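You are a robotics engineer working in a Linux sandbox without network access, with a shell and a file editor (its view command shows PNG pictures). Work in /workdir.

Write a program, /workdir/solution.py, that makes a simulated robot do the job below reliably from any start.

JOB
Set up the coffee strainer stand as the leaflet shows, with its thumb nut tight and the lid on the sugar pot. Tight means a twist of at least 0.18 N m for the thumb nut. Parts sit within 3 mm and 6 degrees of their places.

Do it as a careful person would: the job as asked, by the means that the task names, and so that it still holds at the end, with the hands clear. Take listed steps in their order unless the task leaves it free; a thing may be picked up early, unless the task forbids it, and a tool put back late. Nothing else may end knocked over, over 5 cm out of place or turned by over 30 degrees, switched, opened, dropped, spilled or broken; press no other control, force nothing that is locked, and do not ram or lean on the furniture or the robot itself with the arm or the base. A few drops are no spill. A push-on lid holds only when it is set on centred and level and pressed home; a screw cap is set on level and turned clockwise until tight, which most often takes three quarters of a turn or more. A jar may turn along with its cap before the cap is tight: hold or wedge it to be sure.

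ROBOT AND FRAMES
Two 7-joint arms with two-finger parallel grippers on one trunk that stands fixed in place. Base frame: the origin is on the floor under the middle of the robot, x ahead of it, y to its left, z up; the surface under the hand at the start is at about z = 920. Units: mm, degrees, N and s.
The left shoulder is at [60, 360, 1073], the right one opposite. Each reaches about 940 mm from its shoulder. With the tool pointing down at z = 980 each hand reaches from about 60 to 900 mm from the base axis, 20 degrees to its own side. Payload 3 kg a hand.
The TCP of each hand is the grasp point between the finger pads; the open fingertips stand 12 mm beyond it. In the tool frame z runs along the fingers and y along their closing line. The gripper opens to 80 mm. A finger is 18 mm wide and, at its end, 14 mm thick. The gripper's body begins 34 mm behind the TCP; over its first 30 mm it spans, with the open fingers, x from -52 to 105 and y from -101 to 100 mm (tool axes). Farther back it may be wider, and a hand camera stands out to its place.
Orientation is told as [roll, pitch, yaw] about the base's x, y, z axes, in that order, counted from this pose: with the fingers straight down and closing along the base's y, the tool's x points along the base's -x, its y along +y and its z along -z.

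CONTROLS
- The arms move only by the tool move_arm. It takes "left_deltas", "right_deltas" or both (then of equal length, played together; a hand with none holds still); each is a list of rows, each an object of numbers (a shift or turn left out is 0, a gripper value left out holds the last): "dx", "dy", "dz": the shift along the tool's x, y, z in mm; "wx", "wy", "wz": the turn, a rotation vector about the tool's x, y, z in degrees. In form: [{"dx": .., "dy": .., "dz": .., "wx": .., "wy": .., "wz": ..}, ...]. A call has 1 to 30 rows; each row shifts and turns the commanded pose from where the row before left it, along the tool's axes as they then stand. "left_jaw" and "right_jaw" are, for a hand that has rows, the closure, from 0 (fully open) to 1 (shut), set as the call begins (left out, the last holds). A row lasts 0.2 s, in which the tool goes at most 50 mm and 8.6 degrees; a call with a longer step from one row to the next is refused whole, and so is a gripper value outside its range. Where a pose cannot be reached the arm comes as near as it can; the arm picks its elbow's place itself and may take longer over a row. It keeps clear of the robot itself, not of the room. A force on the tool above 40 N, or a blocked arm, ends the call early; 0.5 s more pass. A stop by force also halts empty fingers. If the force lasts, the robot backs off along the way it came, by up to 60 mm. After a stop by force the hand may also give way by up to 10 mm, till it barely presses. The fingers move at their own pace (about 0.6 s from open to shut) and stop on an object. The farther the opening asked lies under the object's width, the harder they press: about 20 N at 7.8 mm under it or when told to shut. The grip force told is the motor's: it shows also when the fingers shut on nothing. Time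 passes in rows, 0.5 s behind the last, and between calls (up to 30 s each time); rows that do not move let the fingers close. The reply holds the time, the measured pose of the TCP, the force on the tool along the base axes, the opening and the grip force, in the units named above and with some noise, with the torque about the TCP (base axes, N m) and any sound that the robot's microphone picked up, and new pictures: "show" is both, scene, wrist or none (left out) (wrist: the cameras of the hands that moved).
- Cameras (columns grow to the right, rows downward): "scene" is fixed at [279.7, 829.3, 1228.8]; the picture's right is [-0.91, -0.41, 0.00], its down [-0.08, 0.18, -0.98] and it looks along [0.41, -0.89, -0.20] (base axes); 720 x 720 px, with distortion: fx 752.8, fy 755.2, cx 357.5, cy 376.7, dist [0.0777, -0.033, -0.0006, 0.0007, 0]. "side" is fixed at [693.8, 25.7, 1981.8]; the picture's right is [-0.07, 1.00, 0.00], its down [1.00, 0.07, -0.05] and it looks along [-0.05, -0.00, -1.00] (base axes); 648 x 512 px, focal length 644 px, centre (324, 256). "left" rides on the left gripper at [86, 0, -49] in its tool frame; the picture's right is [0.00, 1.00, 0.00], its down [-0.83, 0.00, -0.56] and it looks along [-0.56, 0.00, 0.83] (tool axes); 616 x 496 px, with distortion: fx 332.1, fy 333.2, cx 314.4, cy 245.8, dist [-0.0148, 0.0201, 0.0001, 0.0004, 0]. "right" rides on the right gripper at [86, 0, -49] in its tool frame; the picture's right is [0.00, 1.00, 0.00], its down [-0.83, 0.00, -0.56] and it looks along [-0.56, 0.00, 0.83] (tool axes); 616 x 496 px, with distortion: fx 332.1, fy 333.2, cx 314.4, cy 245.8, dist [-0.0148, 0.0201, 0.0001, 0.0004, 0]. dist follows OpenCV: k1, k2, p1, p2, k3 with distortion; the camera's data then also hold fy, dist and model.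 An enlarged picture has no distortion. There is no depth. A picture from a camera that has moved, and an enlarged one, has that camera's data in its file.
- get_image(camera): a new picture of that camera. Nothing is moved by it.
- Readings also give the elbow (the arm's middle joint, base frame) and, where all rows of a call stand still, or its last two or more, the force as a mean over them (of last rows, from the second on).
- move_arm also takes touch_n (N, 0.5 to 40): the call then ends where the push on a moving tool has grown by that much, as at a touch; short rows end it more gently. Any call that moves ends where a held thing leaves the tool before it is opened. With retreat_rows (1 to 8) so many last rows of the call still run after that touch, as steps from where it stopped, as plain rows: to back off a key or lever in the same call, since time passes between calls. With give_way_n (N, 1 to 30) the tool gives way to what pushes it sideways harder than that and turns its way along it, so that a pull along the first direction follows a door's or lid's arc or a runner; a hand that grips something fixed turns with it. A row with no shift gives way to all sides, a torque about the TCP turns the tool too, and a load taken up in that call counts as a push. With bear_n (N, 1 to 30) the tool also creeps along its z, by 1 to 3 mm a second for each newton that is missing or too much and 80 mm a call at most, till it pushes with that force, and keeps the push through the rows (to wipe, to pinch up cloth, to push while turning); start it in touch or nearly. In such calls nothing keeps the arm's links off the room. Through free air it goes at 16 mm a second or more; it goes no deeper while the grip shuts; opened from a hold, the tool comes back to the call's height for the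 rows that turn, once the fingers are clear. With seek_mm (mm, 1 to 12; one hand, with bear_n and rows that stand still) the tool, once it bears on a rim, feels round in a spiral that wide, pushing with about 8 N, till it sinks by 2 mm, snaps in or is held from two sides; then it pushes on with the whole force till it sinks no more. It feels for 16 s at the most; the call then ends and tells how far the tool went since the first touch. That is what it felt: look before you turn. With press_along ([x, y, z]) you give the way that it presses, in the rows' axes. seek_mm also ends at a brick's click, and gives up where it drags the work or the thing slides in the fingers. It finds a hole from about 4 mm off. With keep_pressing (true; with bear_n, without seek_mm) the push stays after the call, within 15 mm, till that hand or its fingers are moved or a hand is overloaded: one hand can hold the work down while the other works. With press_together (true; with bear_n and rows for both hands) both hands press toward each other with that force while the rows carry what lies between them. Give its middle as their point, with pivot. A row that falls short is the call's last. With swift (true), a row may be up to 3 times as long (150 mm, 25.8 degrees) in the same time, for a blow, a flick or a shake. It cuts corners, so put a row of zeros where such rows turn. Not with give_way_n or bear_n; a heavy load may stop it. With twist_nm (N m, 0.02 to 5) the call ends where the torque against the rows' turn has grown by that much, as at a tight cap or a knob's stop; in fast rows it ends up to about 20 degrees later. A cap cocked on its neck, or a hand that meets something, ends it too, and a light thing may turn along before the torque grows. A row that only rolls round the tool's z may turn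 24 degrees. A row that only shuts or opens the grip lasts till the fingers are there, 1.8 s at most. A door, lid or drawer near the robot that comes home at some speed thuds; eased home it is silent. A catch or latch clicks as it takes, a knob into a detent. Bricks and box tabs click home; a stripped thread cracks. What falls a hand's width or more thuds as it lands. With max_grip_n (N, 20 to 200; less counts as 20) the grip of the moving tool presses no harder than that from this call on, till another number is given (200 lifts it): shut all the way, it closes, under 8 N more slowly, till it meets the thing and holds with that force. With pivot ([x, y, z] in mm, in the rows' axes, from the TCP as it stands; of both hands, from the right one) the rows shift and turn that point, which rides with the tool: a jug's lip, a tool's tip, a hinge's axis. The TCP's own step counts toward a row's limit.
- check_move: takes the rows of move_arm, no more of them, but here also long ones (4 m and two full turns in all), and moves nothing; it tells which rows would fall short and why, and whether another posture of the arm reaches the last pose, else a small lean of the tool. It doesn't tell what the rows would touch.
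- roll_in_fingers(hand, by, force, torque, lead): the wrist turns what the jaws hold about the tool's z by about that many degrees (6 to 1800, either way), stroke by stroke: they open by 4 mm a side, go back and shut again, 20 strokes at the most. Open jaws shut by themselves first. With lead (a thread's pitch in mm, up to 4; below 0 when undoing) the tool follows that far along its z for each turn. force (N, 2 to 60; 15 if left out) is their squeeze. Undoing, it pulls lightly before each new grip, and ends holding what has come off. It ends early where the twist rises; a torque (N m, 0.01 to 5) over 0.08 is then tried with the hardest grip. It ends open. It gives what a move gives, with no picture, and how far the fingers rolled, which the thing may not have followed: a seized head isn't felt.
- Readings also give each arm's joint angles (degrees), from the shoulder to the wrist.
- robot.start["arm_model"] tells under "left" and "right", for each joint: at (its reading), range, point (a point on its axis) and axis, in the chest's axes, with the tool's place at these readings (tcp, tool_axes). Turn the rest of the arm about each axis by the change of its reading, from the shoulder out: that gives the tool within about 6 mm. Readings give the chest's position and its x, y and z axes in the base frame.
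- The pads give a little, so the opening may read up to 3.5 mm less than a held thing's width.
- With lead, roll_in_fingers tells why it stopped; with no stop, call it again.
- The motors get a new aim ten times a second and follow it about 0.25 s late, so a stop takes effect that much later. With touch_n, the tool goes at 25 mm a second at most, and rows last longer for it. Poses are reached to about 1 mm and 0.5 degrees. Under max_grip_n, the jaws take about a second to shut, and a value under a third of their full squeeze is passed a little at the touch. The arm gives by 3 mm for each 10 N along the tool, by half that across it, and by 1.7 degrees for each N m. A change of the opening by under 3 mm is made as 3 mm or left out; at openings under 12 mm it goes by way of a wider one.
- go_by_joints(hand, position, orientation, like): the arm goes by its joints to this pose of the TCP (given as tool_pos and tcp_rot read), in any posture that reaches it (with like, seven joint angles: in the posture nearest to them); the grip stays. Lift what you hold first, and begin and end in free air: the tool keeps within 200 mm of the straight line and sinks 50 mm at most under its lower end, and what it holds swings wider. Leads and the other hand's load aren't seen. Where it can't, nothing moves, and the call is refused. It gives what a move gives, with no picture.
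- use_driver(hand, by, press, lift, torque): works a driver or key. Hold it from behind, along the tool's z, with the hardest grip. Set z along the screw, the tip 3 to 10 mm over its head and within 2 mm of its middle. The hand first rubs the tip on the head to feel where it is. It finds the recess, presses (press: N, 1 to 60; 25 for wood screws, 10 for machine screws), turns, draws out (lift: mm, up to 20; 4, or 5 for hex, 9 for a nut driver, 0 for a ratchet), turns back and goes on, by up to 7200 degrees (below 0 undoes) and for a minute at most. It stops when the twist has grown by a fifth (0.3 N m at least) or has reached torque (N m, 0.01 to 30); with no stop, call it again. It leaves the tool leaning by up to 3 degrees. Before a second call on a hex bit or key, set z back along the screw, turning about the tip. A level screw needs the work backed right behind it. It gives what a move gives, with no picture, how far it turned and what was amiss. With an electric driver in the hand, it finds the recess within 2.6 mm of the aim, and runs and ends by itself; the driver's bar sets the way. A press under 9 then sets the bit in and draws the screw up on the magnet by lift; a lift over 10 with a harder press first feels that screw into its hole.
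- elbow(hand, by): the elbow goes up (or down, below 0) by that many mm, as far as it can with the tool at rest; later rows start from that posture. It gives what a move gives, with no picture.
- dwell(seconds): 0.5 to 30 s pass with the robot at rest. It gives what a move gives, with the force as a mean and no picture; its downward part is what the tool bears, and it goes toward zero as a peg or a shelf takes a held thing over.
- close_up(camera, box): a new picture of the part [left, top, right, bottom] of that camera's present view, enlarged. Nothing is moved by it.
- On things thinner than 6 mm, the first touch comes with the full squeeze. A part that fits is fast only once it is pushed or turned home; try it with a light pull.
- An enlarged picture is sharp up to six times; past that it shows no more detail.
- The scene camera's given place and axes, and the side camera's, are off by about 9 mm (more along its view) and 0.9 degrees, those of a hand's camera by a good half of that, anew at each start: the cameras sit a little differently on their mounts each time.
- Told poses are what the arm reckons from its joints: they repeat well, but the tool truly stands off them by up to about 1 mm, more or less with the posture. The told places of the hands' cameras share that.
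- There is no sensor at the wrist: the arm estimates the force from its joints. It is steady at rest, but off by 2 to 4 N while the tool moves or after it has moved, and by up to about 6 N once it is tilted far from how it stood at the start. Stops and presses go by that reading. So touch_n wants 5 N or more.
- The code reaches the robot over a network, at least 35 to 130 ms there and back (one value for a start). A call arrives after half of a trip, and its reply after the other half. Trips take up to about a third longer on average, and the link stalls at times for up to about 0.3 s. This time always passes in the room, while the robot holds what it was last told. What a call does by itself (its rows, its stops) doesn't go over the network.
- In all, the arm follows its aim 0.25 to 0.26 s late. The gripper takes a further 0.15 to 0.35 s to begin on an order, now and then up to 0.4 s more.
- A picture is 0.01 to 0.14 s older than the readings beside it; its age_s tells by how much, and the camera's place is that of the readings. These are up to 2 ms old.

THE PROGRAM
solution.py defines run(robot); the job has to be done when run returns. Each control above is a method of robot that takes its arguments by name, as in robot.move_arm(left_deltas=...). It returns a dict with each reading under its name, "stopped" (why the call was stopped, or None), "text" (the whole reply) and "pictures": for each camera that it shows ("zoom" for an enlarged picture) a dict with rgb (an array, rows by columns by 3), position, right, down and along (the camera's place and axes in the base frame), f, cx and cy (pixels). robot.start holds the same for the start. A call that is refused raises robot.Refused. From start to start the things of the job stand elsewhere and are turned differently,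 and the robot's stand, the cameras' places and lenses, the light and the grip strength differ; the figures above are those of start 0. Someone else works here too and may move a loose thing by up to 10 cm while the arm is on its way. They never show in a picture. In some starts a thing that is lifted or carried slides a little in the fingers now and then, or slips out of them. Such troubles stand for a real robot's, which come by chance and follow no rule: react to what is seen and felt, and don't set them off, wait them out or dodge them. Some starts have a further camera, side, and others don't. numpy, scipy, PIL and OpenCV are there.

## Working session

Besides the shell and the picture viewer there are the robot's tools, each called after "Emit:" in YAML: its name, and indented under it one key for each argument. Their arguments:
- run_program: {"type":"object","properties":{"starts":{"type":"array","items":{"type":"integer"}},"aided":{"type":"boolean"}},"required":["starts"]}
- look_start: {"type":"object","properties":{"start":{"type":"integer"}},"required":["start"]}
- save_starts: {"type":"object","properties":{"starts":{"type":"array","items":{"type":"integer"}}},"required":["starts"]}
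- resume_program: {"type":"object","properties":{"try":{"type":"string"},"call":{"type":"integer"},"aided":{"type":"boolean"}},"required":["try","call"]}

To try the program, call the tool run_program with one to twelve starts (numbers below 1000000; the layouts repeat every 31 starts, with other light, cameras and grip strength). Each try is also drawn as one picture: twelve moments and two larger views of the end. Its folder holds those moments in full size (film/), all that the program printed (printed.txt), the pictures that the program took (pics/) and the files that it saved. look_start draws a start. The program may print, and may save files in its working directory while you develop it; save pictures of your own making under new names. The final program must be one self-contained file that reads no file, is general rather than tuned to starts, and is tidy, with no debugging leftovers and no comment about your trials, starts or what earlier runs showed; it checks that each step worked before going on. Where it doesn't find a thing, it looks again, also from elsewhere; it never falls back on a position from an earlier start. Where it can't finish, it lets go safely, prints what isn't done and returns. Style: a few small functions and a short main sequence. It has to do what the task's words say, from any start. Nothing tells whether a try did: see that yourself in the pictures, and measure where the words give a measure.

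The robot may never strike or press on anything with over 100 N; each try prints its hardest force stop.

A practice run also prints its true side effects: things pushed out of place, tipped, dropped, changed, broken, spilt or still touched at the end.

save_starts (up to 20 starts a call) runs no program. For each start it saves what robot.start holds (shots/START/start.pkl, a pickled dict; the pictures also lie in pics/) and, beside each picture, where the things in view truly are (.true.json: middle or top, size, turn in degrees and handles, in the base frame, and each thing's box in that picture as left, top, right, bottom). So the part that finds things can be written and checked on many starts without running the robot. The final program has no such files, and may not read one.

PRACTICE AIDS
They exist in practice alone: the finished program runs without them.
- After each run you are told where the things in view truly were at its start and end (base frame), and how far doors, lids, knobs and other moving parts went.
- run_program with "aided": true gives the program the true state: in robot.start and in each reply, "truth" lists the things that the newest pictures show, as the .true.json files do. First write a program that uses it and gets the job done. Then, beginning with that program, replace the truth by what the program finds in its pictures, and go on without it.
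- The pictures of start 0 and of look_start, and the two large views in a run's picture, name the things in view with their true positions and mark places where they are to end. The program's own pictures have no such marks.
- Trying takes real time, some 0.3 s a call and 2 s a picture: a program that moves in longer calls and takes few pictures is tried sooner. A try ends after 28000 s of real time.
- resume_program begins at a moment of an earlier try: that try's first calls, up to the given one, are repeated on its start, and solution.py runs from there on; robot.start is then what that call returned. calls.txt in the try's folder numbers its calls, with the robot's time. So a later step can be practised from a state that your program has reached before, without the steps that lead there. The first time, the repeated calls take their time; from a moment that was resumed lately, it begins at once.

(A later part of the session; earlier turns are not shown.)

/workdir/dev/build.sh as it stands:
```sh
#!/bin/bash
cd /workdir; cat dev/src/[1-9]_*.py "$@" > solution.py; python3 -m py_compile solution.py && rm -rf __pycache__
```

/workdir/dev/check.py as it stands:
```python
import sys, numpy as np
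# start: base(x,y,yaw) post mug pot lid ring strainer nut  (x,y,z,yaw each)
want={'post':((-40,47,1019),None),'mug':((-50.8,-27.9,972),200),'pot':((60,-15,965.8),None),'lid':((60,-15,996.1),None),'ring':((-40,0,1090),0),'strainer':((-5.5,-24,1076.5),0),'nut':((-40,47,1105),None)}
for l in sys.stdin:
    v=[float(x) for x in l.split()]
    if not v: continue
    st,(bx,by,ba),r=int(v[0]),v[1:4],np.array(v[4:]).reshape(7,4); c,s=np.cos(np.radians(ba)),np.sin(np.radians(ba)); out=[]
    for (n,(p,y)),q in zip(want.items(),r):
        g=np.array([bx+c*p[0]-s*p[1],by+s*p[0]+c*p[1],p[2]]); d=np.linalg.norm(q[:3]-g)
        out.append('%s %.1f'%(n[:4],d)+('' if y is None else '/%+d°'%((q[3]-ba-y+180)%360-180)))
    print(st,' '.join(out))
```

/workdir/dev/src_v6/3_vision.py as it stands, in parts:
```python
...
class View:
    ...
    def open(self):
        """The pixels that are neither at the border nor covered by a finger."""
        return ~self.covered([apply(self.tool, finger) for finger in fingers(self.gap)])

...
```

```bash
cd /workdir; cat dev/src/3_vision.py
```

```text
# ---------------------------------------------------------------- seeing

AREA = (300, 1100), (-480, 540)  # the part of the table that is searched, in x and y
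FINGER = np.array([(x, y * np.interp(z, (-24, -4), (27.5, 14)), z) for x, y, z in
                   product(np.linspace(-9.5, 9.5, 5), np.linspace(0, 1, 5), np.linspace(-34, 12, 11))])


def fingers(gap):
    """Points of the two fingers in the tool's frame."""
    return [(FINGER + (0, gap / 2, 0)) * (1, side, 1) for side in (1, -1)]


class Camera:
    """What is learnt about a hand's camera: how it truly sits on its mount, and the table's colour in it."""

    def __init__(self):
        self.mount, self.tint = EYE, None


class View:
    """An undistorted picture from a hand's camera."""

    def __init__(self, picture, camera, tool, gap, table):
        self.camera, self.tool, self.gap, self.told = camera, tool, gap, pose(picture['position'])
        self.told[:3, :3] = Rotation.from_matrix(np.c_[picture['right'], picture['down'], picture['along']]).as_matrix()
        fx, fy = picture['f'], picture.get('fy', picture['f'])
        self.lens = np.array([[fx, 0, picture['cx']], [0, fy, picture['cy']], [0, 0, 1]])
        size, distortion = picture['rgb'].shape[1::-1], np.array(picture.get('dist', np.zeros(5)))
        maps = cv2.initUndistortRectifyMap(self.lens, distortion, None, self.lens, size, cv2.CV_32FC1)
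        rgb = cv2.remap(picture['rgb'], *maps, cv2.INTER_CUBIC, borderMode=cv2.BORDER_REPLICATE).astype(np.float32)
        self.lab = cv2.cvtColor(rgb / 255, cv2.COLOR_RGB2Lab) * np.float32([1, 1.5, 1.5])
        red, green, blue = np.log(cv2.GaussianBlur(rgb, (0, 0), 1) + 4).transpose(2, 0, 1)
        self.tone = np.dstack([red - green, green - blue, green])
        self.measure_table(table)

    @property
    def pose(self):
        return self.told @ self.camera.mount

    def pixels(self, points, shift=EYE):
        p = apply(inv(self.pose @ shift), points) @ self.lens.T
        return p[..., :2] / np.maximum(p[..., 2:], 1)

    def sample(self, image, points):
        u, v = np.moveaxis(np.round(self.pixels(points)).astype(int), -1, 0)
        return image[v.clip(0, image.shape[0] - 1), u.clip(0, image.shape[1] - 1)]

    def covered(self, hulls):
        """The pixels at the border, and those near to the outlines of sets of points."""
        mask = np.zeros(self.tone.shape[:2], np.uint8)
        for points in hulls:
            points = points[apply(inv(self.pose), points)[:, 2] > 20]
            if len(points):
                cv2.fillConvexPoly(mask, cv2.convexHull(np.int32(self.pixels(points))), 1)
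        return cv2.dilate(mask, np.ones((9, 9)), borderValue=1) > 0

    @property
    def open(self):
        """The pixels that are neither at the border nor covered by a finger."""
        return ~self.covered([apply(self.tool, finger) for finger in fingers(self.gap)])

    def measure_table(self, table):
        """Takes the table's brightness from this picture, and its colour from the camera's first one."""
        points = np.array(list(product(range(400, 850, 10), range(-300, 350, 10), [table])))
        tones = self.sample(self.tone, points)[self.sample(self.open, points)]
        tone = np.median(tones if len(tones) else self.tone[self.open], axis=0)
        if self.camera.tint is None:
            self.camera.tint = tone[:2]
        self.tone -= np.r_[self.camera.tint, tone[2]]

    def coloured(self, thing):
        return (cv2.inRange(self.tone, *thing.colour.T) > 0) & self.open

    def snap(self, points, tangents, reach):
        """For points of a model's edges: the nearest picture edge across each, its normal, and whether it exists."""
        pixels = self.pixels(points)
        along = unit(self.pixels(points + .1 * tangents) - pixels)
        across, offsets = along[:, ::-1] * (-1, 1), np.arange(-reach - 2, reach + 2.01, .5)
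        lines = pixels[:, None] + across[:, None] * offsets[:, None]
        profile = np.mean([cv2.remap(self.lab, np.float32(lines + k * along[:, None]), None, cv2.INTER_LINEAR,
                                     borderMode=cv2.BORDER_REPLICATE) for k in (-1, 0, 1)], axis=0)
        slope = norm(ndimage.gaussian_filter1d(profile, 1.5, axis=1, order=1), axis=2) * 2
        before, peak, after, offsets = slope[:, :-2], slope[:, 1:-1], slope[:, 2:], offsets[1:-1]
        merit = peak * ((peak >= before) & (peak > after) & (abs(offsets) <= reach)) * np.exp(-(offsets / reach) ** 2)
        best = np.arange(len(points)), merit.argmax(1)
        fine = .25 * (before - after)[best] / np.minimum((before - 2 * peak + after)[best], -1e-6)
        return pixels + across * (offsets[best[1]] + fine.clip(-.25, .25))[:, None], across, merit[best] > 1.2

    def plan(self, image, height, cell, area=AREA):
        """The image as it falls on the level plane at a height; rows run along y and columns along x."""
        plane = np.array([[cell, 0, area[0][0]], [0, cell, area[1][0]], [0, 0, height], [0, 0, 1]])
        size = tuple(int((high - low) / cell) for low, high in area)
        return cv2.warpPerspective(np.float32(image), self.lens @ inv(self.pose)[:3] @ plane, size,
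                                   flags=cv2.INTER_LINEAR | cv2.WARP_INVERSE_MAP)


def colour_guesses(thing, rest, views, floor, area=AREA):
    """Poses in which a thing that rests so on the floor level covers its colour best, each also the other way round."""
    paint, symmetric = apply(rest, np.vstack(thing.patches)), thing.round and abs(rest[2, 2]) > .99
    rest = pose((*-paint[:, :2].mean(0), 0)) @ rest
    radius = norm(paint[:, :2] - paint[:, :2].mean(0), axis=1).max()
    cell, heights = max(1.5, radius / 25), paint[:, 2].min() + np.ptp(paint[:, 2]) * np.array([.2, .5, .8])
    plans = [sum(view.plan(view.coloured(thing), floor + z, cell, area) for view in views) /
             np.maximum(1, sum(view.plan(view.open, floor + z, cell, area) for view in views)) for z in heights]
    span = np.arange(-int(radius / cell) - 5, int(radius / cell) + 6) * cell
    grid = np.array(list(product(heights, span, span)))[:, ::-1]
    peaks = []
    for yaw in [0] if symmetric else range(0, 360, 5):
        distance = carve(thing.painted, apply(inv(pose(yaw=yaw) @ rest), grid)).reshape(3, len(span), len(span))
        body, halo = np.float32(distance < cell / 2), np.float32(abs(distance.min(0) - 3 * cell) < 1.5 * cell)
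        score = sum(cv2.filter2D(plan, -1, layer) for plan, layer in zip(plans, body)) / body.sum()
        score -= cv2.filter2D(np.min(plans, axis=0), -1, halo) / halo.sum()
        tops = np.argwhere((score > max(.15, .4 * score.max())) & (score == cv2.dilate(score, np.ones((15, 15)))))
        peaks += [(score[row, col], area[0][0] + col * cell, area[1][0] + row * cell, yaw) for row, col in tops]
    kept = []
    for _, x, y, yaw in sorted(peaks, reverse=True):
        if len(kept) < 5 and all(np.hypot(x - a, y - b) > radius / 3 or abs(wrap(yaw - c)) > 30 for a, b, c in kept):
            kept.append((x, y, yaw))
    return [pose((x, y, floor), yaw + flip) @ rest for x, y, yaw in kept for flip in ([0] if symmetric else [0, 180])]


def least_misfit(misfit, x, weights, blur, slack):
    """Robust least squares; `slack` tells how far each unknown is expected to be from zero."""
    for _ in range(4):
        error = misfit(x)
        slopes = np.stack([(misfit(x + change) - error) * 1e3 for change in np.eye(len(x)) / 1e3], axis=1)
        trust, prior = weights / (blur ** 2 + error ** 2), 1 / np.square(slack)
        x = x - np.linalg.solve(slopes.T * trust @ slopes + np.diag(prior), slopes.T @ (trust * error) + prior * x)
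    return x


# `share` is how much of the model's edges the pictures bear out; it is nan if none of them shows.
Fit = namedtuple('Fit', 'pose share mount')

# Slacks: how far a pose may be off, in shifts along and turns about x, y and z.
ON_TABLE = 10, 10, .3, .02, .02, 10
UNCALIBRATED = 10, 10, 12, .5, .5, 10
STEADY = 1, 1, .5, .05, .05, .3
LOOSE = 2, 2, 1, 2, 2, 3
FALLEN = 6, 6, 6, 10, 10, 10
IN_HAND = .7, .7, .7, .3, 1.5, .3
MOUNT = 5, 5, 10, .5, .5, .5


class Scene:
    """Where the things are believed to be."""

    def __init__(self):
        self.table, self.at = 920., {}

    def distance(self, points, limit, without=()):
        """The distance of points from the nearest thing, or `limit` if that is less."""
        distances = [THINGS[name].distance(apply(inv(T), points), limit)
                     for name, T in self.at.items() if name not in without]
        return np.min(distances + [np.full(points.shape[:-1], limit)], axis=0)

    def shown(self, name, T, points, view):
        """Which of a thing's own points the view shows, were the thing in the pose T."""
        points = apply(T, points)
        shown = view.sample(view.open, points)
        sights = view.pose[:3, 3] - points[shown]
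        depths = np.minimum(np.r_[1:16, 16:260:4], norm(sights, axis=1)[:, None])
        rays = points[shown, None] + unit(sights)[:, None] * depths[..., None]
        distance = np.minimum(self.distance(rays, 2, [name]) - 1, THINGS[name].distance(apply(inv(T), rays), 1))
        shown[shown] = distance.min(1) > -.15
        return shown

    def marks(self, name, T, views):
        """For each view that shows the thing: the view, and the points and tangents of the edges it shows."""
        marks = []
        for view in views:
            points, tangents = THINGS[name].edges(apply(inv(T), view.pose[:3, 3]))
            shown = self.shown(name, T, points, view)
            if shown.sum() > 10:
                marks.append((view, points[shown], tangents[shown]))
        return marks

    def colour_share(self, name, T, views):
        """How much of the thing's painted patches has its colour in the views; nan if they show too little of them."""
        shares = []
        for view in views:
            coloured = cv2.dilate(np.uint8(view.coloured(THINGS[name])), np.ones((5, 5)))
            for patch in THINGS[name].patches:
                patch = patch[::1 + len(patch) // 150]
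                shown = self.shown(name, T, patch, view)
                if shown.mean() > .12:
                    shares.append(view.sample(coloured, apply(T, patch[shown])).mean())
        return np.mean(shares or np.nan)

    def fit(self, name, T, views, slack, reach=4, axes=None):
        """Moves the pose T till the model's edges lie on the pictures' edges, which are sought up to `reach` away.

        `slack` holds for the frame `axes` (the base's axes at the thing, if none). Six more values free the camera's
        mount; the edges are then first sought in each view by itself.
        """
        marks, axes = self.marks(name, T, views), pose(T[:3, 3]) if axes is None else axes
        if not marks:
            return Fit(T, np.nan, EYE)
        x = np.zeros(len(slack))

        def poses(x):
            return axes @ nudge(x[:6]) @ inv(axes) @ T, nudge(x[6:]) if len(x) > 6 else EYE

        def misfit(x):
            moved, mount = poses(x)
            return np.concatenate([((view.pixels(apply(moved, points), mount) - pixels) * across).sum(1)
                                   for (view, points, _), (pixels, across, _) in zip(marks, snaps)])

        scale = np.median([view.lens[0, 0] / norm(apply(T, points.mean(0)) - view.pose[:3, 3])
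                           for view, points, _ in marks])
        seen = [self.sighting(name, T, view) if len(x) > 6 else T for view, _, _ in marks]
        for width in np.geomspace(max(2, reach * scale), 2, 5):
            snaps = [view.snap(apply(S, points), tangents @ S[:3, :3].T, width)
                     for S, (view, points, tangents) in zip(seen, marks)]
            weights = np.concatenate([found * min(1, 12 / len(found)) for _, _, found in snaps])
            x = least_misfit(misfit, x, weights, max(width / 4, .2 * scale), slack)
            moved, mount = poses(x)
            seen = [view.pose @ inv(mount) @ inv(view.pose) @ moved for view, _, _ in marks]
        share = np.mean((weights > 0) & (abs(misfit(x)) < max(.8, .5 * scale)))
        return Fit(moved @ pose(yaw=-step_to(T, moved)[5] * THINGS[name].round), share, mount)

    def find_handle(self, name, views):
        """Notes which way a thing's handle points. Colour decides, as its one edge may be taken for the other."""
        def colour(T):
            return np.nan_to_num(self.colour_share(name, T, views))

        if colour(self.at[name]) < .88:
            guesses = [self.at[name], *sorted(self.at[name] @ spins(72), key=colour)[-4:]]
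            fits = [self.fit(name, T, views, LOOSE, 3) for T in guesses]
            self.at[name] = max(fits, key=lambda fit: fit.share * colour(fit.pose)).pose

    def sighting(self, name, T, view):
        """Where a thing seems to be in the view of a camera that may be well off its told place."""
        guesses = [pose((x, y, 0)) @ T for x, y in product((0, -18, 18), repeat=2)]
        fits = [self.fit(name, guess, [view], UNCALIBRATED, 16) for guess in guesses]
        return max(fits, key=lambda fit: fit.share).pose

    def likeness(self, name, T, views, slack=ON_TABLE):
        """How well the edges and colours in the views agree with the thing lying about there, from 0 to 1."""
        scores = []
        for view in views:
            fit = self.fit(name, T, [view], slack, max(5, THINGS[name].step, 1.5 * slack[2]))
            colour = self.colour_share(name, fit.pose, [view])
            if fit.share > 0 and colour >= 0:
                scores.append(fit.share * colour)
        return np.mean(scores) if scores else 0

    def search(self, name, views, slack=ON_TABLE):
        """Looks all over the table for a thing, and notes where it is. Tells whether it was found."""
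        thing = THINGS[name]
        guesses = [T for T in colour_guesses(thing, thing.rest, views, self.table)
                   if self.distance(apply(T, thing.skin), 1, [name]).min() > -6]
        scores = [self.likeness(name, T, views, slack) for T in guesses]
        if max(scores, default=0) < .42:
            return False
        self.at[name] = self.fit(name, guesses[np.argmax(scores)], views, ON_TABLE, max(5, thing.step)).pose
        return True

    def evidence(self, name, view):
        """A picture that is 1 where only this thing accounts for its colour, 0 where it may be hidden, and else -1."""
        evidence = np.float32(2 * view.coloured(THINGS[name]) - 1) * view.open
        for other in set(self.at) - {name, 'base'}:
            covered = view.covered([apply(self.at[other], hull) for hull in THINGS[other].hulls])
            if other == 'leaflet':  # its drawings have the parts' colours
                evidence[covered & (evidence > 0)] /= 2
            else:
                evidence[covered & (np.array_equal(THINGS[other].colour, THINGS[name].colour) | (evidence < 0))] = 0
        return cv2.GaussianBlur(evidence, (0, 0), 1.5)

    def spots(self, name, views, cell=4):
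        """The places, at any height, where the views agree on a thing's colour; the likeliest come first."""
        evidence, corner = [self.evidence(name, view) for view in views], (AREA[0][0], AREA[1][0], self.table)
        votes = np.array([sum(view.plan(image, self.table + z, cell) for view, image in zip(views, evidence))
                          for z in range(0, 220, cell)])
        points = np.argwhere(votes > 1)[:, ::-1] * cell + corner
        off_leaflet = self.distance(points, 12, set(THINGS) - {'leaflet'}) >= 12
        votes[votes > 1] *= off_leaflet & (self.distance(points, 1, ['beaker']) > -2)
        blobs, count = ndimage.label(votes > max(1.2, .6 * votes.max()))
        order = 1 + np.argsort(-ndimage.sum(votes ** 3, blobs, range(1, count + 1)))[:3]
        return [np.array(ndimage.center_of_mass(votes * (blobs == blob)))[::-1] * cell + corner for blob in order]

    def tumble(self, name, spot, views):
        """Poses of a thing near a spot, turned any way, that cover its colour well: the best of a random search."""
        thing, random = THINGS[name], np.random.default_rng(0)
        paint, skin = random.permutation(np.vstack(thing.patches))[:100], random.permutation(thing.skin)[:100]
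        normals, middle, evidence = thing.normals(paint), paint.mean(0), [self.evidence(name, view) for view in views]

        def cover(poses):
            points, total = apply(poses, paint - middle), 0
            for view, image in zip(views, evidence):
                facing = (unit(view.pose[:3, 3] - spot) @ poses[:, :3, :3] @ normals.T).clip(1e-3)
                total += np.average(view.sample(image, points), axis=1, weights=facing) / len(views)
            return total - (self.table - apply(poses, skin - middle)[..., 2].min(1)).clip(0) / 30

        poses = pose(spot) @ nudge(np.c_[np.zeros((3000, 3)), Rotation.random(3000, 0).as_rotvec(degrees=True)])
        merits = cover(poses)
        for size in np.geomspace(1, .08, 70):
            trials = poses @ nudge(random.normal(size=(len(poses), 6)) * size * np.repeat((2.5 * thing.step, 14), 3))
            better = cover(trials)
            poses, merits = np.where((better > merits)[:, None, None], trials, poses), np.maximum(better, merits)
            best = np.argsort(-merits)[:max(400, int(.94 * len(poses)))]
            poses, merits = poses[best], merits[best]
        kept = []
        for T in poses:
            if len(kept) < 24 and all(norm((K - T)[:3, 3]) > 4 * thing.step or
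                                      norm((K @ thing.turns - T)[:, :3, :3], axis=(1, 2)).min() > .5 for K in kept):
                kept.append(T)
        return [T @ pose(-middle) for T in kept]

    def merit(self, name, T, views, slack):
        """How well the views bear out a pose near T, and that pose. A pose that shows more edges counts more."""
        thing = THINGS[name]
        fit = self.fit(name, self.fit(name, T, views, slack, 2 * thing.step).pose, views, slack, thing.step)
        points = apply(fit.pose, thing.skin)
        afloat = min(points[:, 2].min() - self.table, self.distance(points, 20, [name]).min())
        score = fit.share * self.colour_share(name, fit.pose, views) - max(0, abs(afloat) - 1.5) / 15
        edges = sum(len(points) for _, points, _ in self.marks(name, fit.pose, views))
        return score * edges ** .25 if score > .4 else 0, fit.pose

    def settle(self, name, spot, views, expected=()):
        """Notes how a thing lies near a spot, and tells whether it is there. Rests and expected poses count more."""
        thing, area = THINGS[name], spot[:2, None] + (-150, 150)
        resting = [T for rest in (thing.rest, *thing.falls)
                   for T in colour_guesses(thing, rest, views, self.table, area)
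                   if thing.distance(apply(inv(T), spot[None]), 30)[0] < 30]
        kinds = (resting, ON_TABLE, 1.1), (expected, FALLEN, 1.1), (self.tumble(name, spot, views), FALLEN, 1)
        found = [(*self.merit(name, T, views, slack), slack, weight)
                 for guesses, slack, weight in kinds for T in guesses]
        merit, T, slack, _ = max(found, key=lambda item: item[0] * item[3])
        if merit:
            self.at[name] = self.fit(name, T, views, slack, 2).pose
        return merit > 0
```

```bash
cd /workdir; sed -n '/^# -* the job/,$p' dev/src/7_job.py | sed -n '1,12p;60,215p'
```

```text
# ---------------------------------------------------------------- the job

STEPS = ('survey', 'recover', 'make_room',
         'post', 'mug', 'pot', 'lid', 'ring arm', 'nut', 'tighten', 'strainer', 'centre', 'straighten')
DROOP = pose(roll=5)  # how the ring arm hangs on the post till the nut clamps it
TRIES = 15


class Job:
    """The steps of the job. A step that is a part's name brings that part to its seat; the others are methods."""

    def __init__(self, robot):
            raise Trouble(f'the {name} is not to be seen')
        move = plan(self.scene, name, self.failed[name]) or way_out(self.scene, name, self.failed[name])
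        self.carry(name, move, PARTS[name].support if move and move.final else None)
        if move.final:
            self.done -= {'centre', 'straighten'}
            self.scene.at[name] = seat(self.scene, name) @ (DROOP if name == 'ring arm' else EYE)
            self.eyes.inspect()
        elif not THINGS[name].upright(move.goal):
            self.eyes.examine(name, apply(move.goal, np.vstack(THINGS[name].patches).mean(0)))

    def carry(self, name, move, support):
        """Picks a part up and puts it onto a support, or else onto the table."""
        if not move:
            raise Trouble(f'no grip is found for the {name}')
        self.failed[name] += [(move.hand, place @ move.grip.tool) for place in (self.scene.at[name], move.goal)]
        goal = inv(self.scene.at.get(support, EYE)) @ move.goal
        arm = self.grasp(name, move)
        self.eyes.unseat(name)
        arm.load, arm.hold, arm.origin = name, inv(move.grip.tool), self.scene.at[name]
        if norm(step_to(arm.origin, move.goal)) > 8:
            if not arm.slide(lift(hover(name)) @ arm.tool, 8):
                raise Trouble(f'the {name} does not come up')
            self.eyes.watch(arm)
            arm.travel(lift(hover(name)) @ move.goal @ inv(arm.hold))
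            self.eyes.watch(arm, support)
        self.put(arm, support, goal)
        arm.let_go(self.opening(arm, name, arm.tool, move.grip))
        self.scene.at[name] = self.scene.at.get(support, EYE) @ goal
        del self.failed[name][-2:]

    def opening(self, arm, name, tool, grip):
        """A gap that shares out the free room between the inside and the outside of the fingers."""
        return grip.width + 6 + np.clip(leeway(self.scene, arm.hand, name, tool, grip) - 3, 0, 12)

    def grasp(self, name, move):
        """Looks at a part again and again on the way in, and shuts the fingers on it. Returns the arm."""
        eyes, arm = self.eyes, self.eyes.use(move.hand)

        def tool(back=0):
            return self.scene.at[name] @ move.grip.tool @ lift(-back)

        arm.open_to(80)
        for back in (2 * STANDOFF, STANDOFF):
            view = arm.look_from(tool(back))
            eyes.check_surroundings(view)
            eyes.measure(name, [view], ON_TABLE)
        arm.open_to(self.opening(arm, name, tool(), move.grip))
        for back in (STANDOFF / 2, 0):
            if not arm.slide(tool(back), 4, touch_n=9):
                raise Trouble(f'the fingers met something on their way to the {name}')
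            eyes.measure(name, [arm.look()], np.minimum(ON_TABLE, STEADY))
        if norm(step_to(arm.tool, tool())[:3]) > 3:
            raise Trouble(f'the {name} has shifted')
        arm.aim(tool())
        arm.open_to(0)
        if abs(arm.gap + .7 - move.grip.width) > 3:
            raise Trouble(f'the fingers have no hold on the {name}')
        return arm

    def put(self, arm, support, place):
        """Lowers the held part onto a place, given in its support's frame, and tries again while it stands too high."""
        name, catch = arm.load, PARTS[arm.load].catch

        def goal():
            return self.scene.at.get(support, EYE) @ place

        for trial in range(5):
            arm.slide(lift(catch + 5) @ goal() @ inv(arm.hold), 4, touch_n=9)
            self.eyes.watch(arm, support)
            tool = goal() @ inv(arm.hold)
            arm.aim(lift(catch + 3) @ tool, arm.hold)
            if trial and support:
                arm.feel_in()
            arm.slide(lift(tool[2, 3] - arm.tool[2, 3] - 3) @ arm.tool, 1.2, touch_n=8)
            self.eyes.watch(arm)
            height = self.scene.at[name][2, 3] - goal()[2, 3]
            if -3.5 < height < (2 if support else 6):
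                return
            arm.slide(lift(catch + 5 - height) @ arm.tool, 4)
        raise Trouble(f'the {name} does not go in')

    def tighten(self):
        scene = self.scene
        for name in ('post', 'ring arm'):
            scene.at[name] = seat(scene, name)
        nut = pose((*(scene.at['nut'] + seat(scene, 'nut'))[:2, 3] / 2, seat(scene, 'nut')[2, 3] - THREAD))
        hand, *strokes = stroke_plan(scene, nut, self.failed['nut'])
        arm = self.eyes.use(hand)
        strokes = Strokes(arm, nut, np.clip(scene.at['nut'][2, 3] - nut[2, 3] + 1, 0, THREAD), *strokes)
        self.failed['nut'].append((hand, strokes.tool(0)))
        arm.travel(strokes.tool(0) @ lift(-ENTRY))
        arm.open_to(strokes.clear)
        if not arm.slide(strokes.aim, 4, touch_n=9):
            raise Trouble('the fingers met something on their way to the nut')
        print(f'The nut withstands a twist of {strokes.run_down():.2f} N m.')
        arm.let_go(strokes.clear)
        scene.at['nut'] = seat(scene, 'nut') @ lift(-THREAD)
        self.eyes.inspect()
        if step_to(seat(scene, 'nut'), scene.at['nut'])[2] > -THREAD / 2:
            raise Trouble('the nut has not run down')

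    def offset(self, name, place, point):
        """How far a part is from a place, at its origin or else at another of its points."""
        points = np.array([(0, 0, 0), point])
        return norm(apply(place, points) - apply(self.scene.at[name], points), axis=1).max()

    def centre(self):
        """Sets the strainer down anew while it sits off the middle of its ring."""
        for _ in range(2):
            place = seat(self.scene, 'strainer')
            move = first_move(self.scene, 'strainer', place)
            if not move or self.offset('strainer', place, (35, 0, 0)) < 1.7:
                return
            self.carry('strainer', move, 'ring arm')
            self.eyes.inspect()

    def straighten(self):
        """Sets the post upright, and the ring arm, which the nut has dragged round, in line with the base.

        If the post then leans under its load, a slight further turn wedges it in its socket.
        """
        scene = self.scene
        for turn, limit in (0, 1.6), (1.3, 2.4), (2.3, 2.6):
            place = seat(scene, 'post') @ PARTS['ring arm'].seat
            move = first_move(scene, 'ring arm', scene.at['ring arm'])
            if not move or self.offset('ring arm', place, RING_SPOT[:3, 3]) < limit:
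                return
            shift = place @ pose(yaw=turn) @ inv(scene.at['ring arm'])
            arm = self.grasp('ring arm', move)
            arm.aim(shift @ arm.tool)
            for name in ('post', 'ring arm', 'nut', 'strainer'):
                scene.at[name] = shift @ scene.at[name]
            arm.let_go(self.opening(arm, 'ring arm', arm.tool, move.grip))
            self.eyes.inspect()


def run(robot):
    job, tries = Job(robot), Counter()
    while job.to_do() and tries[step := job.to_do()[0]] < TRIES:
        tries[step] += 1
        try:
            job.do(step)
        except Exception as trouble:
            print(f'Trouble: {trouble}.')
            job.done.discard('recover')
    with suppress(Trouble, robot.Refused):
        job.withdraw()
    left = [step for step in job.to_do() if step != 'recover']
    print('Not done: ' + ', '.join(left) if left else 'The stand is set up.')
```

```bash
cd /workdir; dev/build.sh; awk 'length>120' solution.py; wc -l solution.py; grep -n -E "truth|pickle|_RESUME" solution.py; md5sum solution.py; cp solution.py dev/final_v2.py
```

```text
1450 solution.py
660204f8f9e7ffb7c90affeb738c28a0  solution.py
```

Emit:
run_program:
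  starts: [124,125,126,127,128,129,130,131,132,133,134,135]

```text
start 124: the program ran to its end; ended at 916 s after 466 calls; force stops 0; side effects: none; picture: runs/064_start124/film.png
truly, at the start (base frame, mm): soapstone base middle [678.0, 56.0, 934.0], turned -97.0 degrees; square post middle [568.0, 24.0, 931.0], turned 90.0 degrees; enamel mug middle [595.0, 323.0, 949.0], turned -33.0 degrees; sugar pot middle [536.0, -123.0, 943.0], turned -123.0 degrees; sugar pot lid middle [594.0, -292.0, 934.0], turned -23.0 degrees; ring arm middle [464.0, 3.0, 927.0], turned -136.0 degrees; coffee strainer middle [750.0, -218.0, 970.0], turned -81.0 degrees; thumb nut middle [517.0, 157.0, 928.0], turned -8.0 degrees; drip beaker middle [745.0, -184.0, 955.0], turned -121.0 degrees; coffee stand leaflet middle [953.0, 82.0, 1053.0], turned -99.0 degrees
truly, at the end (base frame, mm): soapstone base middle [678.0, 56.0, 934.0], turned -97.0 degrees; square post middle [729.0, 90.0, 1019.0], turned -96.0 degrees; enamel mug middle [657.0, 110.0, 972.0], turned 102.0 degrees; sugar pot middle [655.0, -2.0, 966.0], turned 155.0 degrees; sugar pot lid middle [655.0, -2.0, 996.0], turned -31.0 degrees; ring arm middle [683.0, 95.0, 1090.0], turned -97.0 degrees; coffee strainer middle [655.0, 65.0, 1076.0], turned -97.0 degrees; thumb nut middle [729.0, 90.0, 1105.0], turned 161.0 degrees
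The nut withstands a twist of 0.35 N m.
The stand is set up.

start 125: the program ran to its end; ended at 1010 s after 586 calls; force stops 0; side effects: none; picture: runs/064_start125/film.png
truly, at the start (base frame, mm): soapstone base middle [724.0, 19.0, 934.0], turned -90.0 degrees; square post middle [544.0, -2.0, 931.0], turned 74.0 degrees; enamel mug middle [501.0, 375.0, 949.0], turned 102.0 degrees; sugar pot middle [592.0, 178.0, 943.0], turned 160.0 degrees; sugar pot lid middle [424.0, -119.0, 934.0], turned 123.0 degrees; ring arm middle [752.0, 260.0, 927.0], turned 174.0 degrees; coffee strainer middle [687.0, -208.0, 970.0], turned -35.0 degrees; thumb nut middle [403.0, 206.0, 928.0], turned -97.0 degrees; drip beaker middle [659.0, -188.0, 955.0], turned -75.0 degrees
truly, at the end (base frame, mm): soapstone base middle [724.0, 19.0, 934.0], turned -90.0 degrees; square post middle [771.0, 59.0, 1019.0], turned -88.0 degrees; enamel mug middle [696.0, 70.0, 972.0], turned 110.0 degrees; sugar pot middle [710.0, -40.0, 966.0], turned 98.0 degrees; sugar pot lid middle [710.0, -40.0, 996.0], turned -102.0 degrees; ring arm middle [724.0, 59.0, 1090.0], turned -89.0 degrees; coffee strainer middle [701.0, 24.0, 1076.0], turned -87.0 degrees; thumb nut middle [771.0, 59.0, 1105.0], turned 71.0 degrees
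Trouble: the nut has slipped out of the fingers.
The nut withstands a twist of 0.45 N m.
The stand is set up.

start 126: the program ran to its end; ended at 873 s after 474 calls; force stops 0; side effects: none; picture: runs/064_start126/film.png
truly, at the start (base frame, mm): soapstone base middle [720.0, 8.0, 934.0], turned -92.0 degrees; square post middle [564.0, 52.0, 931.0], turned 93.0 degrees; enamel mug middle [519.0, 322.0, 949.0], turned -152.0 degrees; sugar pot middle [501.0, 144.0, 943.0], turned -111.0 degrees; sugar pot lid middle [441.0, -76.0, 934.0], turned 130.0 degrees; ring arm middle [684.0, 249.0, 927.0], turned 170.0 degrees; coffee strainer middle [678.0, -220.0, 970.0], turned -61.0 degrees; thumb nut middle [498.0, 35.0, 928.0], turned 153.0 degrees; drip beaker middle [661.0, -189.0, 955.0], turned -101.0 degrees
truly, at the end (base frame, mm): soapstone base middle [720.0, 8.0, 934.0], turned -92.0 degrees; square post middle [767.0, 47.0, 1019.0], turned -92.0 degrees; enamel mug middle [694.0, 60.0, 972.0], turned 107.0 degrees; sugar pot middle [703.0, -51.0, 966.0], turned 172.0 degrees; sugar pot lid middle [703.0, -52.0, 996.0], turned -127.0 degrees; ring arm middle [720.0, 48.0, 1089.0], turned -92.0 degrees; coffee strainer middle [695.0, 16.0, 1076.0], turned -91.0 degrees; thumb nut middle [766.0, 47.0, 1105.0], turned 39.0 degrees
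The nut withstands a twist of 0.43 N m.
The stand is set up.

start 127: the program ran to its end; ended at 866 s after 431 calls; force stops 0; side effects: none; picture: runs/064_start127/film.png
truly, at the start (base frame, mm): soapstone base middle [689.0, 74.0, 934.0], turned -93.0 degrees; square post middle [565.0, 2.0, 931.0], turned 84.0 degrees; enamel mug middle [578.0, 265.0, 949.0], turned 9.0 degrees; sugar pot middle [492.0, 65.0, 943.0], turned 120.0 degrees; sugar pot lid middle [564.0, -235.0, 934.0], turned 5.0 degrees; ring arm middle [718.0, 272.0, 927.0], turned 52.0 degrees; coffee strainer middle [729.0, -175.0, 970.0], turned -28.0 degrees; thumb nut middle [572.0, 135.0, 928.0], turned 51.0 degrees; drip beaker middle [698.0, -159.0, 955.0], turned -68.0 degrees
truly, at the end (base frame, mm): soapstone base middle [689.0, 74.0, 934.0], turned -93.0 degrees; square post middle [737.0, 111.0, 1019.0], turned -92.0 degrees; enamel mug middle [663.0, 127.0, 972.0], turned 107.0 degrees; sugar pot middle [671.0, 14.0, 966.0], turned -169.0 degrees; sugar pot lid middle [670.0, 15.0, 996.0], turned -150.0 degrees; ring arm middle [690.0, 114.0, 1090.0], turned -93.0 degrees; coffee strainer middle [665.0, 82.0, 1076.0], turned -93.0 degrees; thumb nut middle [736.0, 111.0, 1105.0], turned -20.0 degrees
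The nut withstands a twist of 0.40 N m.
The stand is set up.

start 128: the program ran to its end; ended at 1065 s after 604 calls; force stops 0; side effects: none; picture: runs/064_start128/film.png
truly, at the start (base frame, mm): soapstone base middle [741.0, 28.0, 934.0], turned -89.0 degrees; square post middle [623.0, -48.0, 931.0], turned 79.0 degrees; enamel mug middle [633.0, 201.0, 949.0], turned -135.0 degrees; sugar pot middle [543.0, 0.0, 943.0], turned 27.0 degrees; sugar pot lid middle [479.0, -75.0, 934.0], turned -85.0 degrees; ring arm middle [762.0, 220.0, 927.0], turned -180.0 degrees; coffee strainer middle [747.0, -200.0, 970.0], turned -73.0 degrees; thumb nut middle [515.0, 244.0, 928.0], turned -57.0 degrees; drip beaker middle [737.0, -167.0, 955.0], turned -113.0 degrees
truly, at the end (base frame, mm): soapstone base middle [741.0, 28.0, 934.0], turned -89.0 degrees; square post middle [787.0, 69.0, 1019.0], turned -89.0 degrees; enamel mug middle [713.0, 79.0, 972.0], turned 110.0 degrees; sugar pot middle [728.0, -32.0, 966.0], turned -167.0 degrees; sugar pot lid middle [728.0, -32.0, 996.0], turned 7.0 degrees; ring arm middle [740.0, 68.0, 1090.0], turned -89.0 degrees; coffee strainer middle [717.0, 33.0, 1076.0], turned -88.0 degrees; thumb nut middle [787.0, 69.0, 1105.0], turned 28.0 degrees
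The nut withstands a twist of 0.22 N m.
The stand is set up.

start 129: the program ran to its end; ended at 1015 s after 569 calls; force stops 0; side effects: none; picture: runs/064_start129/film.png
truly, at the start (base frame, mm): soapstone base middle [744.0, 80.0, 934.0], turned -92.0 degrees; square post middle [628.0, 64.0, 931.0], turned 80.0 degrees; enamel mug middle [562.0, 241.0, 949.0], turned -179.0 degrees; sugar pot middle [547.0, -211.0, 943.0], turned 91.0 degrees; sugar pot lid middle [538.0, -51.0, 934.0], turned -43.0 degrees; ring arm middle [790.0, 278.0, 927.0], turned 171.0 degrees; coffee strainer middle [730.0, -200.0, 970.0], turned -17.0 degrees; thumb nut middle [911.0, 374.0, 928.0], turned -58.0 degrees; drip beaker middle [697.0, -190.0, 955.0], turned -57.0 degrees
truly, at the end (base frame, mm): soapstone base middle [744.0, 80.0, 934.0], turned -92.0 degrees; square post middle [792.0, 118.0, 1019.0], turned -91.0 degrees; enamel mug middle [719.0, 132.0, 972.0], turned 105.0 degrees; sugar pot middle [728.0, 21.0, 966.0], turned 134.0 degrees; sugar pot lid middle [728.0, 20.0, 996.0], turned 120.0 degrees; ring arm middle [745.0, 120.0, 1090.0], turned -92.0 degrees; coffee strainer middle [720.0, 88.0, 1076.0], turned -91.0 degrees; thumb nut middle [792.0, 118.0, 1105.0], turned -103.0 degrees
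The nut withstands a twist of 0.57 N m.
Trouble: the strainer is not where it should be.
The stand is set up.

start 130: the program ran to its end; ended at 924 s after 540 calls; force stops 0; side effects: none; picture: runs/064_start130/film.png
truly, at the start (base frame, mm): soapstone base middle [738.0, 57.0, 934.0], turned -101.0 degrees; square post middle [614.0, 35.0, 931.0], turned 89.0 degrees; enamel mug middle [496.0, 84.0, 949.0], turned 106.0 degrees; sugar pot middle [636.0, -157.0, 943.0], turned -80.0 degrees; sugar pot lid middle [583.0, -287.0, 934.0], turned -94.0 degrees; ring arm middle [515.0, 239.0, 927.0], turned 103.0 degrees; coffee strainer middle [783.0, -162.0, 970.0], turned -59.0 degrees; thumb nut middle [725.0, 211.0, 928.0], turned 97.0 degrees; drip beaker middle [765.0, -132.0, 955.0], turned -99.0 degrees
truly, at the end (base frame, mm): soapstone base middle [738.0, 57.0, 934.0], turned -101.0 degrees; square post middle [792.0, 88.0, 1019.0], turned -9.0 degrees; enamel mug middle [720.0, 112.0, 972.0], turned 99.0 degrees; sugar pot middle [713.0, 1.0, 966.0], turned 44.0 degrees; sugar pot lid middle [713.0, 1.0, 996.0], turned 151.0 degrees; ring arm middle [745.0, 96.0, 1090.0], turned -101.0 degrees; coffee strainer middle [716.0, 67.0, 1076.0], turned -99.0 degrees; thumb nut middle [791.0, 88.0, 1105.0], turned 164.0 degrees
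The nut withstands a twist of 0.37 N m.
The stand is set up.

start 131: the program ran to its end; ended at 905 s after 477 calls; force stops 0; side effects: none; picture: runs/064_start131/film.png
truly, at the start (base frame, mm): soapstone base middle [722.0, 11.0, 934.0], turned -83.0 degrees; square post middle [564.0, 23.0, 931.0], turned 75.0 degrees; enamel mug middle [526.0, 346.0, 949.0], turned -113.0 degrees; sugar pot middle [557.0, -295.0, 943.0], turned 144.0 degrees; sugar pot lid middle [438.0, -101.0, 934.0], turned -65.0 degrees; ring arm middle [641.0, 244.0, 927.0], turned -165.0 degrees; coffee strainer middle [694.0, -217.0, 970.0], turned -54.0 degrees; thumb nut middle [461.0, 37.0, 928.0], turned -118.0 degrees; drip beaker middle [673.0, -189.0, 955.0], turned -94.0 degrees
truly, at the end (base frame, mm): soapstone base middle [722.0, 11.0, 934.0], turned -83.0 degrees; square post middle [764.0, 56.0, 1019.0], turned -82.0 degrees; enamel mug middle [689.0, 59.0, 972.0], turned 115.0 degrees; sugar pot middle [713.0, -50.0, 966.0], turned 75.0 degrees; sugar pot lid middle [713.0, -50.0, 996.0], turned 32.0 degrees; ring arm middle [717.0, 51.0, 1090.0], turned -83.0 degrees; coffee strainer middle [698.0, 13.0, 1076.0], turned -83.0 degrees; thumb nut middle [763.0, 56.0, 1105.0], turned 140.0 degrees
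Trouble: the post has been moved.
The nut withstands a twist of 0.55 N m.
The stand is set up.

start 132: the program ran to its end; ended at 925 s after 524 calls; force stops 0; side effects: none; picture: runs/064_start132/film.png
truly, at the start (base frame, mm): soapstone base middle [817.0, 119.0, 934.0], turned -91.0 degrees; square post middle [694.0, 100.0, 931.0], turned 79.0 degrees; enamel mug middle [628.0, 285.0, 949.0], turned -36.0 degrees; sugar pot middle [574.0, 174.0, 943.0], turned -152.0 degrees; sugar pot lid middle [758.0, -227.0, 934.0], turned -136.0 degrees; ring arm middle [851.0, 377.0, 927.0], turned -163.0 degrees; coffee strainer middle [776.0, -89.0, 970.0], turned -77.0 degrees; thumb nut middle [623.0, 50.0, 928.0], turned 122.0 degrees; drip beaker middle [769.0, -55.0, 955.0], turned -117.0 degrees
truly, at the end (base frame, mm): soapstone base middle [817.0, 119.0, 934.0], turned -92.0 degrees; square post middle [865.0, 158.0, 1019.0], turned 0.0 degrees; enamel mug middle [791.0, 171.0, 972.0], turned 108.0 degrees; sugar pot middle [801.0, 60.0, 966.0], turned 101.0 degrees; sugar pot lid middle [801.0, 59.0, 996.0], turned 148.0 degrees; ring arm middle [817.0, 159.0, 1090.0], turned -92.0 degrees; coffee strainer middle [792.0, 125.0, 1076.0], turned -91.0 degrees; thumb nut middle [864.0, 158.0, 1105.0], turned 14.0 degrees
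The nut withstands a twist of 0.50 N m.
The stand is set up.

start 133: the program ran to its end; ended at 981 s after 489 calls; force stops 0; side effects: none; picture: runs/064_start133/film.png
truly, at the start (base frame, mm): soapstone base middle [704.0, 33.0, 934.0], turned -92.0 degrees; square post middle [598.0, 54.0, 931.0], turned 87.0 degrees; enamel mug middle [465.0, 296.0, 949.0], turned 105.0 degrees; sugar pot middle [552.0, -187.0, 943.0], turned 166.0 degrees; sugar pot lid middle [486.0, -17.0, 934.0], turned -75.0 degrees; ring arm middle [613.0, 267.0, 927.0], turned -145.0 degrees; coffee strainer middle [696.0, -200.0, 970.0], turned -77.0 degrees; thumb nut middle [457.0, 118.0, 928.0], turned 22.0 degrees; drip beaker middle [689.0, -166.0, 955.0], turned -117.0 degrees
truly, at the end (base frame, mm): soapstone base middle [704.0, 33.0, 934.0], turned -92.0 degrees; square post middle [753.0, 71.0, 1019.0], turned -91.0 degrees; enamel mug middle [678.0, 84.0, 972.0], turned 109.0 degrees; sugar pot middle [688.0, -27.0, 966.0], turned -121.0 degrees; sugar pot lid middle [688.0, -27.0, 996.0], turned 131.0 degrees; ring arm middle [706.0, 72.0, 1090.0], turned -92.0 degrees; coffee strainer middle [682.0, 39.0, 1076.0], turned -92.0 degrees; thumb nut middle [752.0, 71.0, 1105.0], turned -76.0 degrees
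Trouble: the lid has slipped out of the fingers.
The nut withstands a twist of 0.29 N m.
The stand is set up.

start 134: the program ran to its end; ended at 1380 s after 722 calls; force stops 0; side effects: none; picture: runs/064_start134/film.png
truly, at the start (base frame, mm): soapstone base middle [762.0, 73.0, 934.0], turned -93.0 degrees; square post middle [649.0, 124.0, 931.0], turned 89.0 degrees; enamel mug middle [653.0, 351.0, 949.0], turned 127.0 degrees; sugar pot middle [509.0, 12.0, 943.0], turned 1.0 degrees; sugar pot lid middle [526.0, -116.0, 934.0], turned 93.0 degrees; ring arm middle [776.0, 316.0, 927.0], turned 180.0 degrees; coffee strainer middle [797.0, -154.0, 970.0], turned -72.0 degrees; thumb nut middle [552.0, 118.0, 928.0], turned 16.0 degrees; drip beaker middle [787.0, -121.0, 955.0], turned -112.0 degrees
truly, at the end (base frame, mm): soapstone base middle [762.0, 73.0, 934.0], turned -93.0 degrees; square post middle [811.0, 110.0, 1019.0], turned -93.0 degrees; enamel mug middle [736.0, 125.0, 972.0], turned 107.0 degrees; sugar pot middle [745.0, 14.0, 966.0], turned -153.0 degrees; sugar pot lid middle [745.0, 14.0, 996.0], turned -162.0 degrees; ring arm middle [764.0, 112.0, 1090.0], turned -93.0 degrees; coffee strainer middle [738.0, 79.0, 1076.0], turned -93.0 degrees; thumb nut middle [810.0, 110.0, 1105.0], turned -112.0 degrees
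Trouble: the mug has slipped out of the fingers.
Trouble: the lid is not where it should be.
Trouble: the ring arm has slipped out of the fingers.
The nut withstands a twist of 0.24 N m.
The stand is set up.

start 135: the program ran to its end; ended at 861 s after 448 calls; force stops 0; side effects: none; picture: runs/064_start135/film.png
truly, at the start (base frame, mm): soapstone base middle [708.0, 14.0, 934.0], turned -85.0 degrees; square post middle [575.0, 59.0, 931.0], turned 95.0 degrees; enamel mug middle [560.0, 208.0, 949.0], turned 10.0 degrees; sugar pot middle [471.0, -161.0, 943.0], turned -156.0 degrees; sugar pot lid middle [620.0, -196.0, 934.0], turned 35.0 degrees; ring arm middle [456.0, 38.0, 927.0], turned -106.0 degrees; coffee strainer middle [758.0, -207.0, 970.0], turned -80.0 degrees; thumb nut middle [733.0, 180.0, 928.0], turned -66.0 degrees; drip beaker middle [752.0, -173.0, 955.0], turned -120.0 degrees; coffee stand leaflet middle [954.0, 78.0, 1053.0], turned -87.0 degrees
truly, at the end (base frame, mm): soapstone base middle [708.0, 14.0, 934.0], turned -85.0 degrees; square post middle [751.0, 58.0, 1019.0], turned -84.0 degrees; enamel mug middle [675.0, 62.0, 972.0], turned 116.0 degrees; sugar pot middle [698.0, -47.0, 966.0], turned 179.0 degrees; sugar pot lid middle [698.0, -47.0, 996.0], turned 175.0 degrees; ring arm middle [704.0, 53.0, 1090.0], turned -85.0 degrees; coffee strainer middle [684.0, 17.0, 1076.0], turned -85.0 degrees; thumb nut middle [750.0, 58.0, 1105.0], turned 15.0 degrees
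The nut withstands a twist of 0.31 N m.
The stand is set up.
```

```bash
cd /workdir; cat > dev/b064.txt <<'EOF'
124 678 56 -97 729 90 1019 -96 657 110 972 102 655 -2 966 155 655 -2 996 -31 683 95 1090 -97 655 65 1076 -97 729 90 1105 161
125 724 19 -90 771 59 1019 -88 696 70 972 110 710 -40 966 98 710 -40 996 -102 724 59 1090 -89 701 24 1076 -87 771 59 1105 71
126 720 8 -92 767 47 1019 -92 694 60 972 107 703 -51 966 172 703 -52 996 -127 720 48 1089 -92 695 16 1076 -91 766 47 1105 39
127 689 74 -93 737 111 1019 -92 663 127 972 107 671 14 966 -169 670 15 996 -150 690 114 1090 -93 665 82 1076 -93 736 111 1105 -20
128 741 28 -89 787 69 1019 -89 713 79 972 110 728 -32 966 -167 728 -32 996 7 740 68 1090 -89 717 33 1076 -88 787 69 1105 28
129 744 80 -92 792 118 1019 -91 719 132 972 105 728 21 966 134 728 20 996 120 745 120 1090 -92 720 88 1076 -91 792 118 1105 -103
130 738 57 -101 792 88 1019 -9 720 112 972 99 713 1 966 44 713 1 996 151 745 96 1090 -101 716 67 1076 -99 791 88 1105 164
131 722 11 -83 764 56 1019 -82 689 59 972 115 713 -50 966 75 713 -50 996 32 717 51 1090 -83 698 13 1076 -83 763 56 1105 140
132 817 119 -92 865 158 1019 0 791 171 972 108 801 60 966 101 801 59 996 148 817 159 1090 -92 792 125 1076 -91 864 158 1105 14
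133 704 33 -92 753 71 1019 -91 678 84 972 109 688 -27 966 -121 688 -27 996 131 706 72 1090 -92 682 39 1076 -92 752 71 1105 -76
134 762 73 -93 811 110 1019 -93 736 125 972 107 745 14 966 -153 745 14 996 -162 764 112 1090 -93 738 79 1076 -93 810 110 1105 -112
135 708 14 -85 751 58 1019 -84 675 62 972 116 698 -47 966 179 698 -47 996 175 704 53 1090 -85 684 17 1076 -85 750 58 1105 15
EOF
python3 dev/check.py < dev/b064.txt; cat > dev/ends.py <<'EOF'
import sys,glob
from PIL import Image, ImageDraw
fs=sorted(glob.glob('/workdir/runs/%s_*/film/11_*.png'%sys.argv[1])); W=Image.new('RGB',(4*330,3*330))
for k,f in enumerate(fs):
    im=Image.open(f).convert('RGB'); w,h=im.size
    im=im.crop((int(.12*w),int(.28*h),int(.72*w),int(.88*h))).resize((330,330),Image.LANCZOS); ImageDraw.Draw(im).text((4,4),f.split('/')[3][4:],fill='red'); W.paste(im,(k%4*330,k//4*330))
W.save('/workdir/dev/m.png')
EOF
python3 dev/ends.py 064
```

```text
124 post 0.5 mug 0.5/-1° pot 0.9 lid 0.9 ring 0.7/+0° stra 0.8/+0° nut 0.5
125 post 0.0 mug 0.2/+0° pot 1.4 lid 1.4 ring 0.0/+1° stra 1.2/+3° nut 0.0
126 post 1.5 mug 0.3/-1° pot 0.5 lid 0.6 ring 1.7/+0° stra 2.1/+1° nut 2.5
127 post 1.1 mug 1.1/+0° pot 0.9 lid 0.9 ring 1.1/+0° stra 1.4/+0° nut 2.1
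128 post 0.3 mug 1.0/-1° pot 1.0 lid 1.0 ring 0.3/+0° stra 0.5/+1° nut 0.3
129 post 0.5 mug 1.1/-3° pot 1.2 lid 1.2 ring 0.4/+0° stra 1.8/+1° nut 0.5
130 post 0.7 mug 0.4/+0° pot 1.2 lid 1.2 ring 0.7/+0° stra 0.7/+2° nut 1.0
131 post 0.5 mug 1.3/-2° pot 1.5 lid 1.5 ring 0.3/+0° stra 0.9/+0° nut 0.9
132 post 0.8 mug 0.3/+0° pot 1.2 lid 1.2 ring 1.4/+0° stra 1.3/+1° nut 1.5
133 post 0.7 mug 0.8/+1° pot 1.2 lid 1.2 ring 1.1/+0° stra 1.9/+0° nut 0.5
134 post 0.5 mug 0.8/+0° pot 1.1 lid 1.1 ring 0.9/+0° stra 1.0/+0° nut 1.1
135 post 0.3 mug 0.8/+1° pot 0.4 lid 0.3 ring 1.0/+0° stra 0.7/+0° nut 1.3
```

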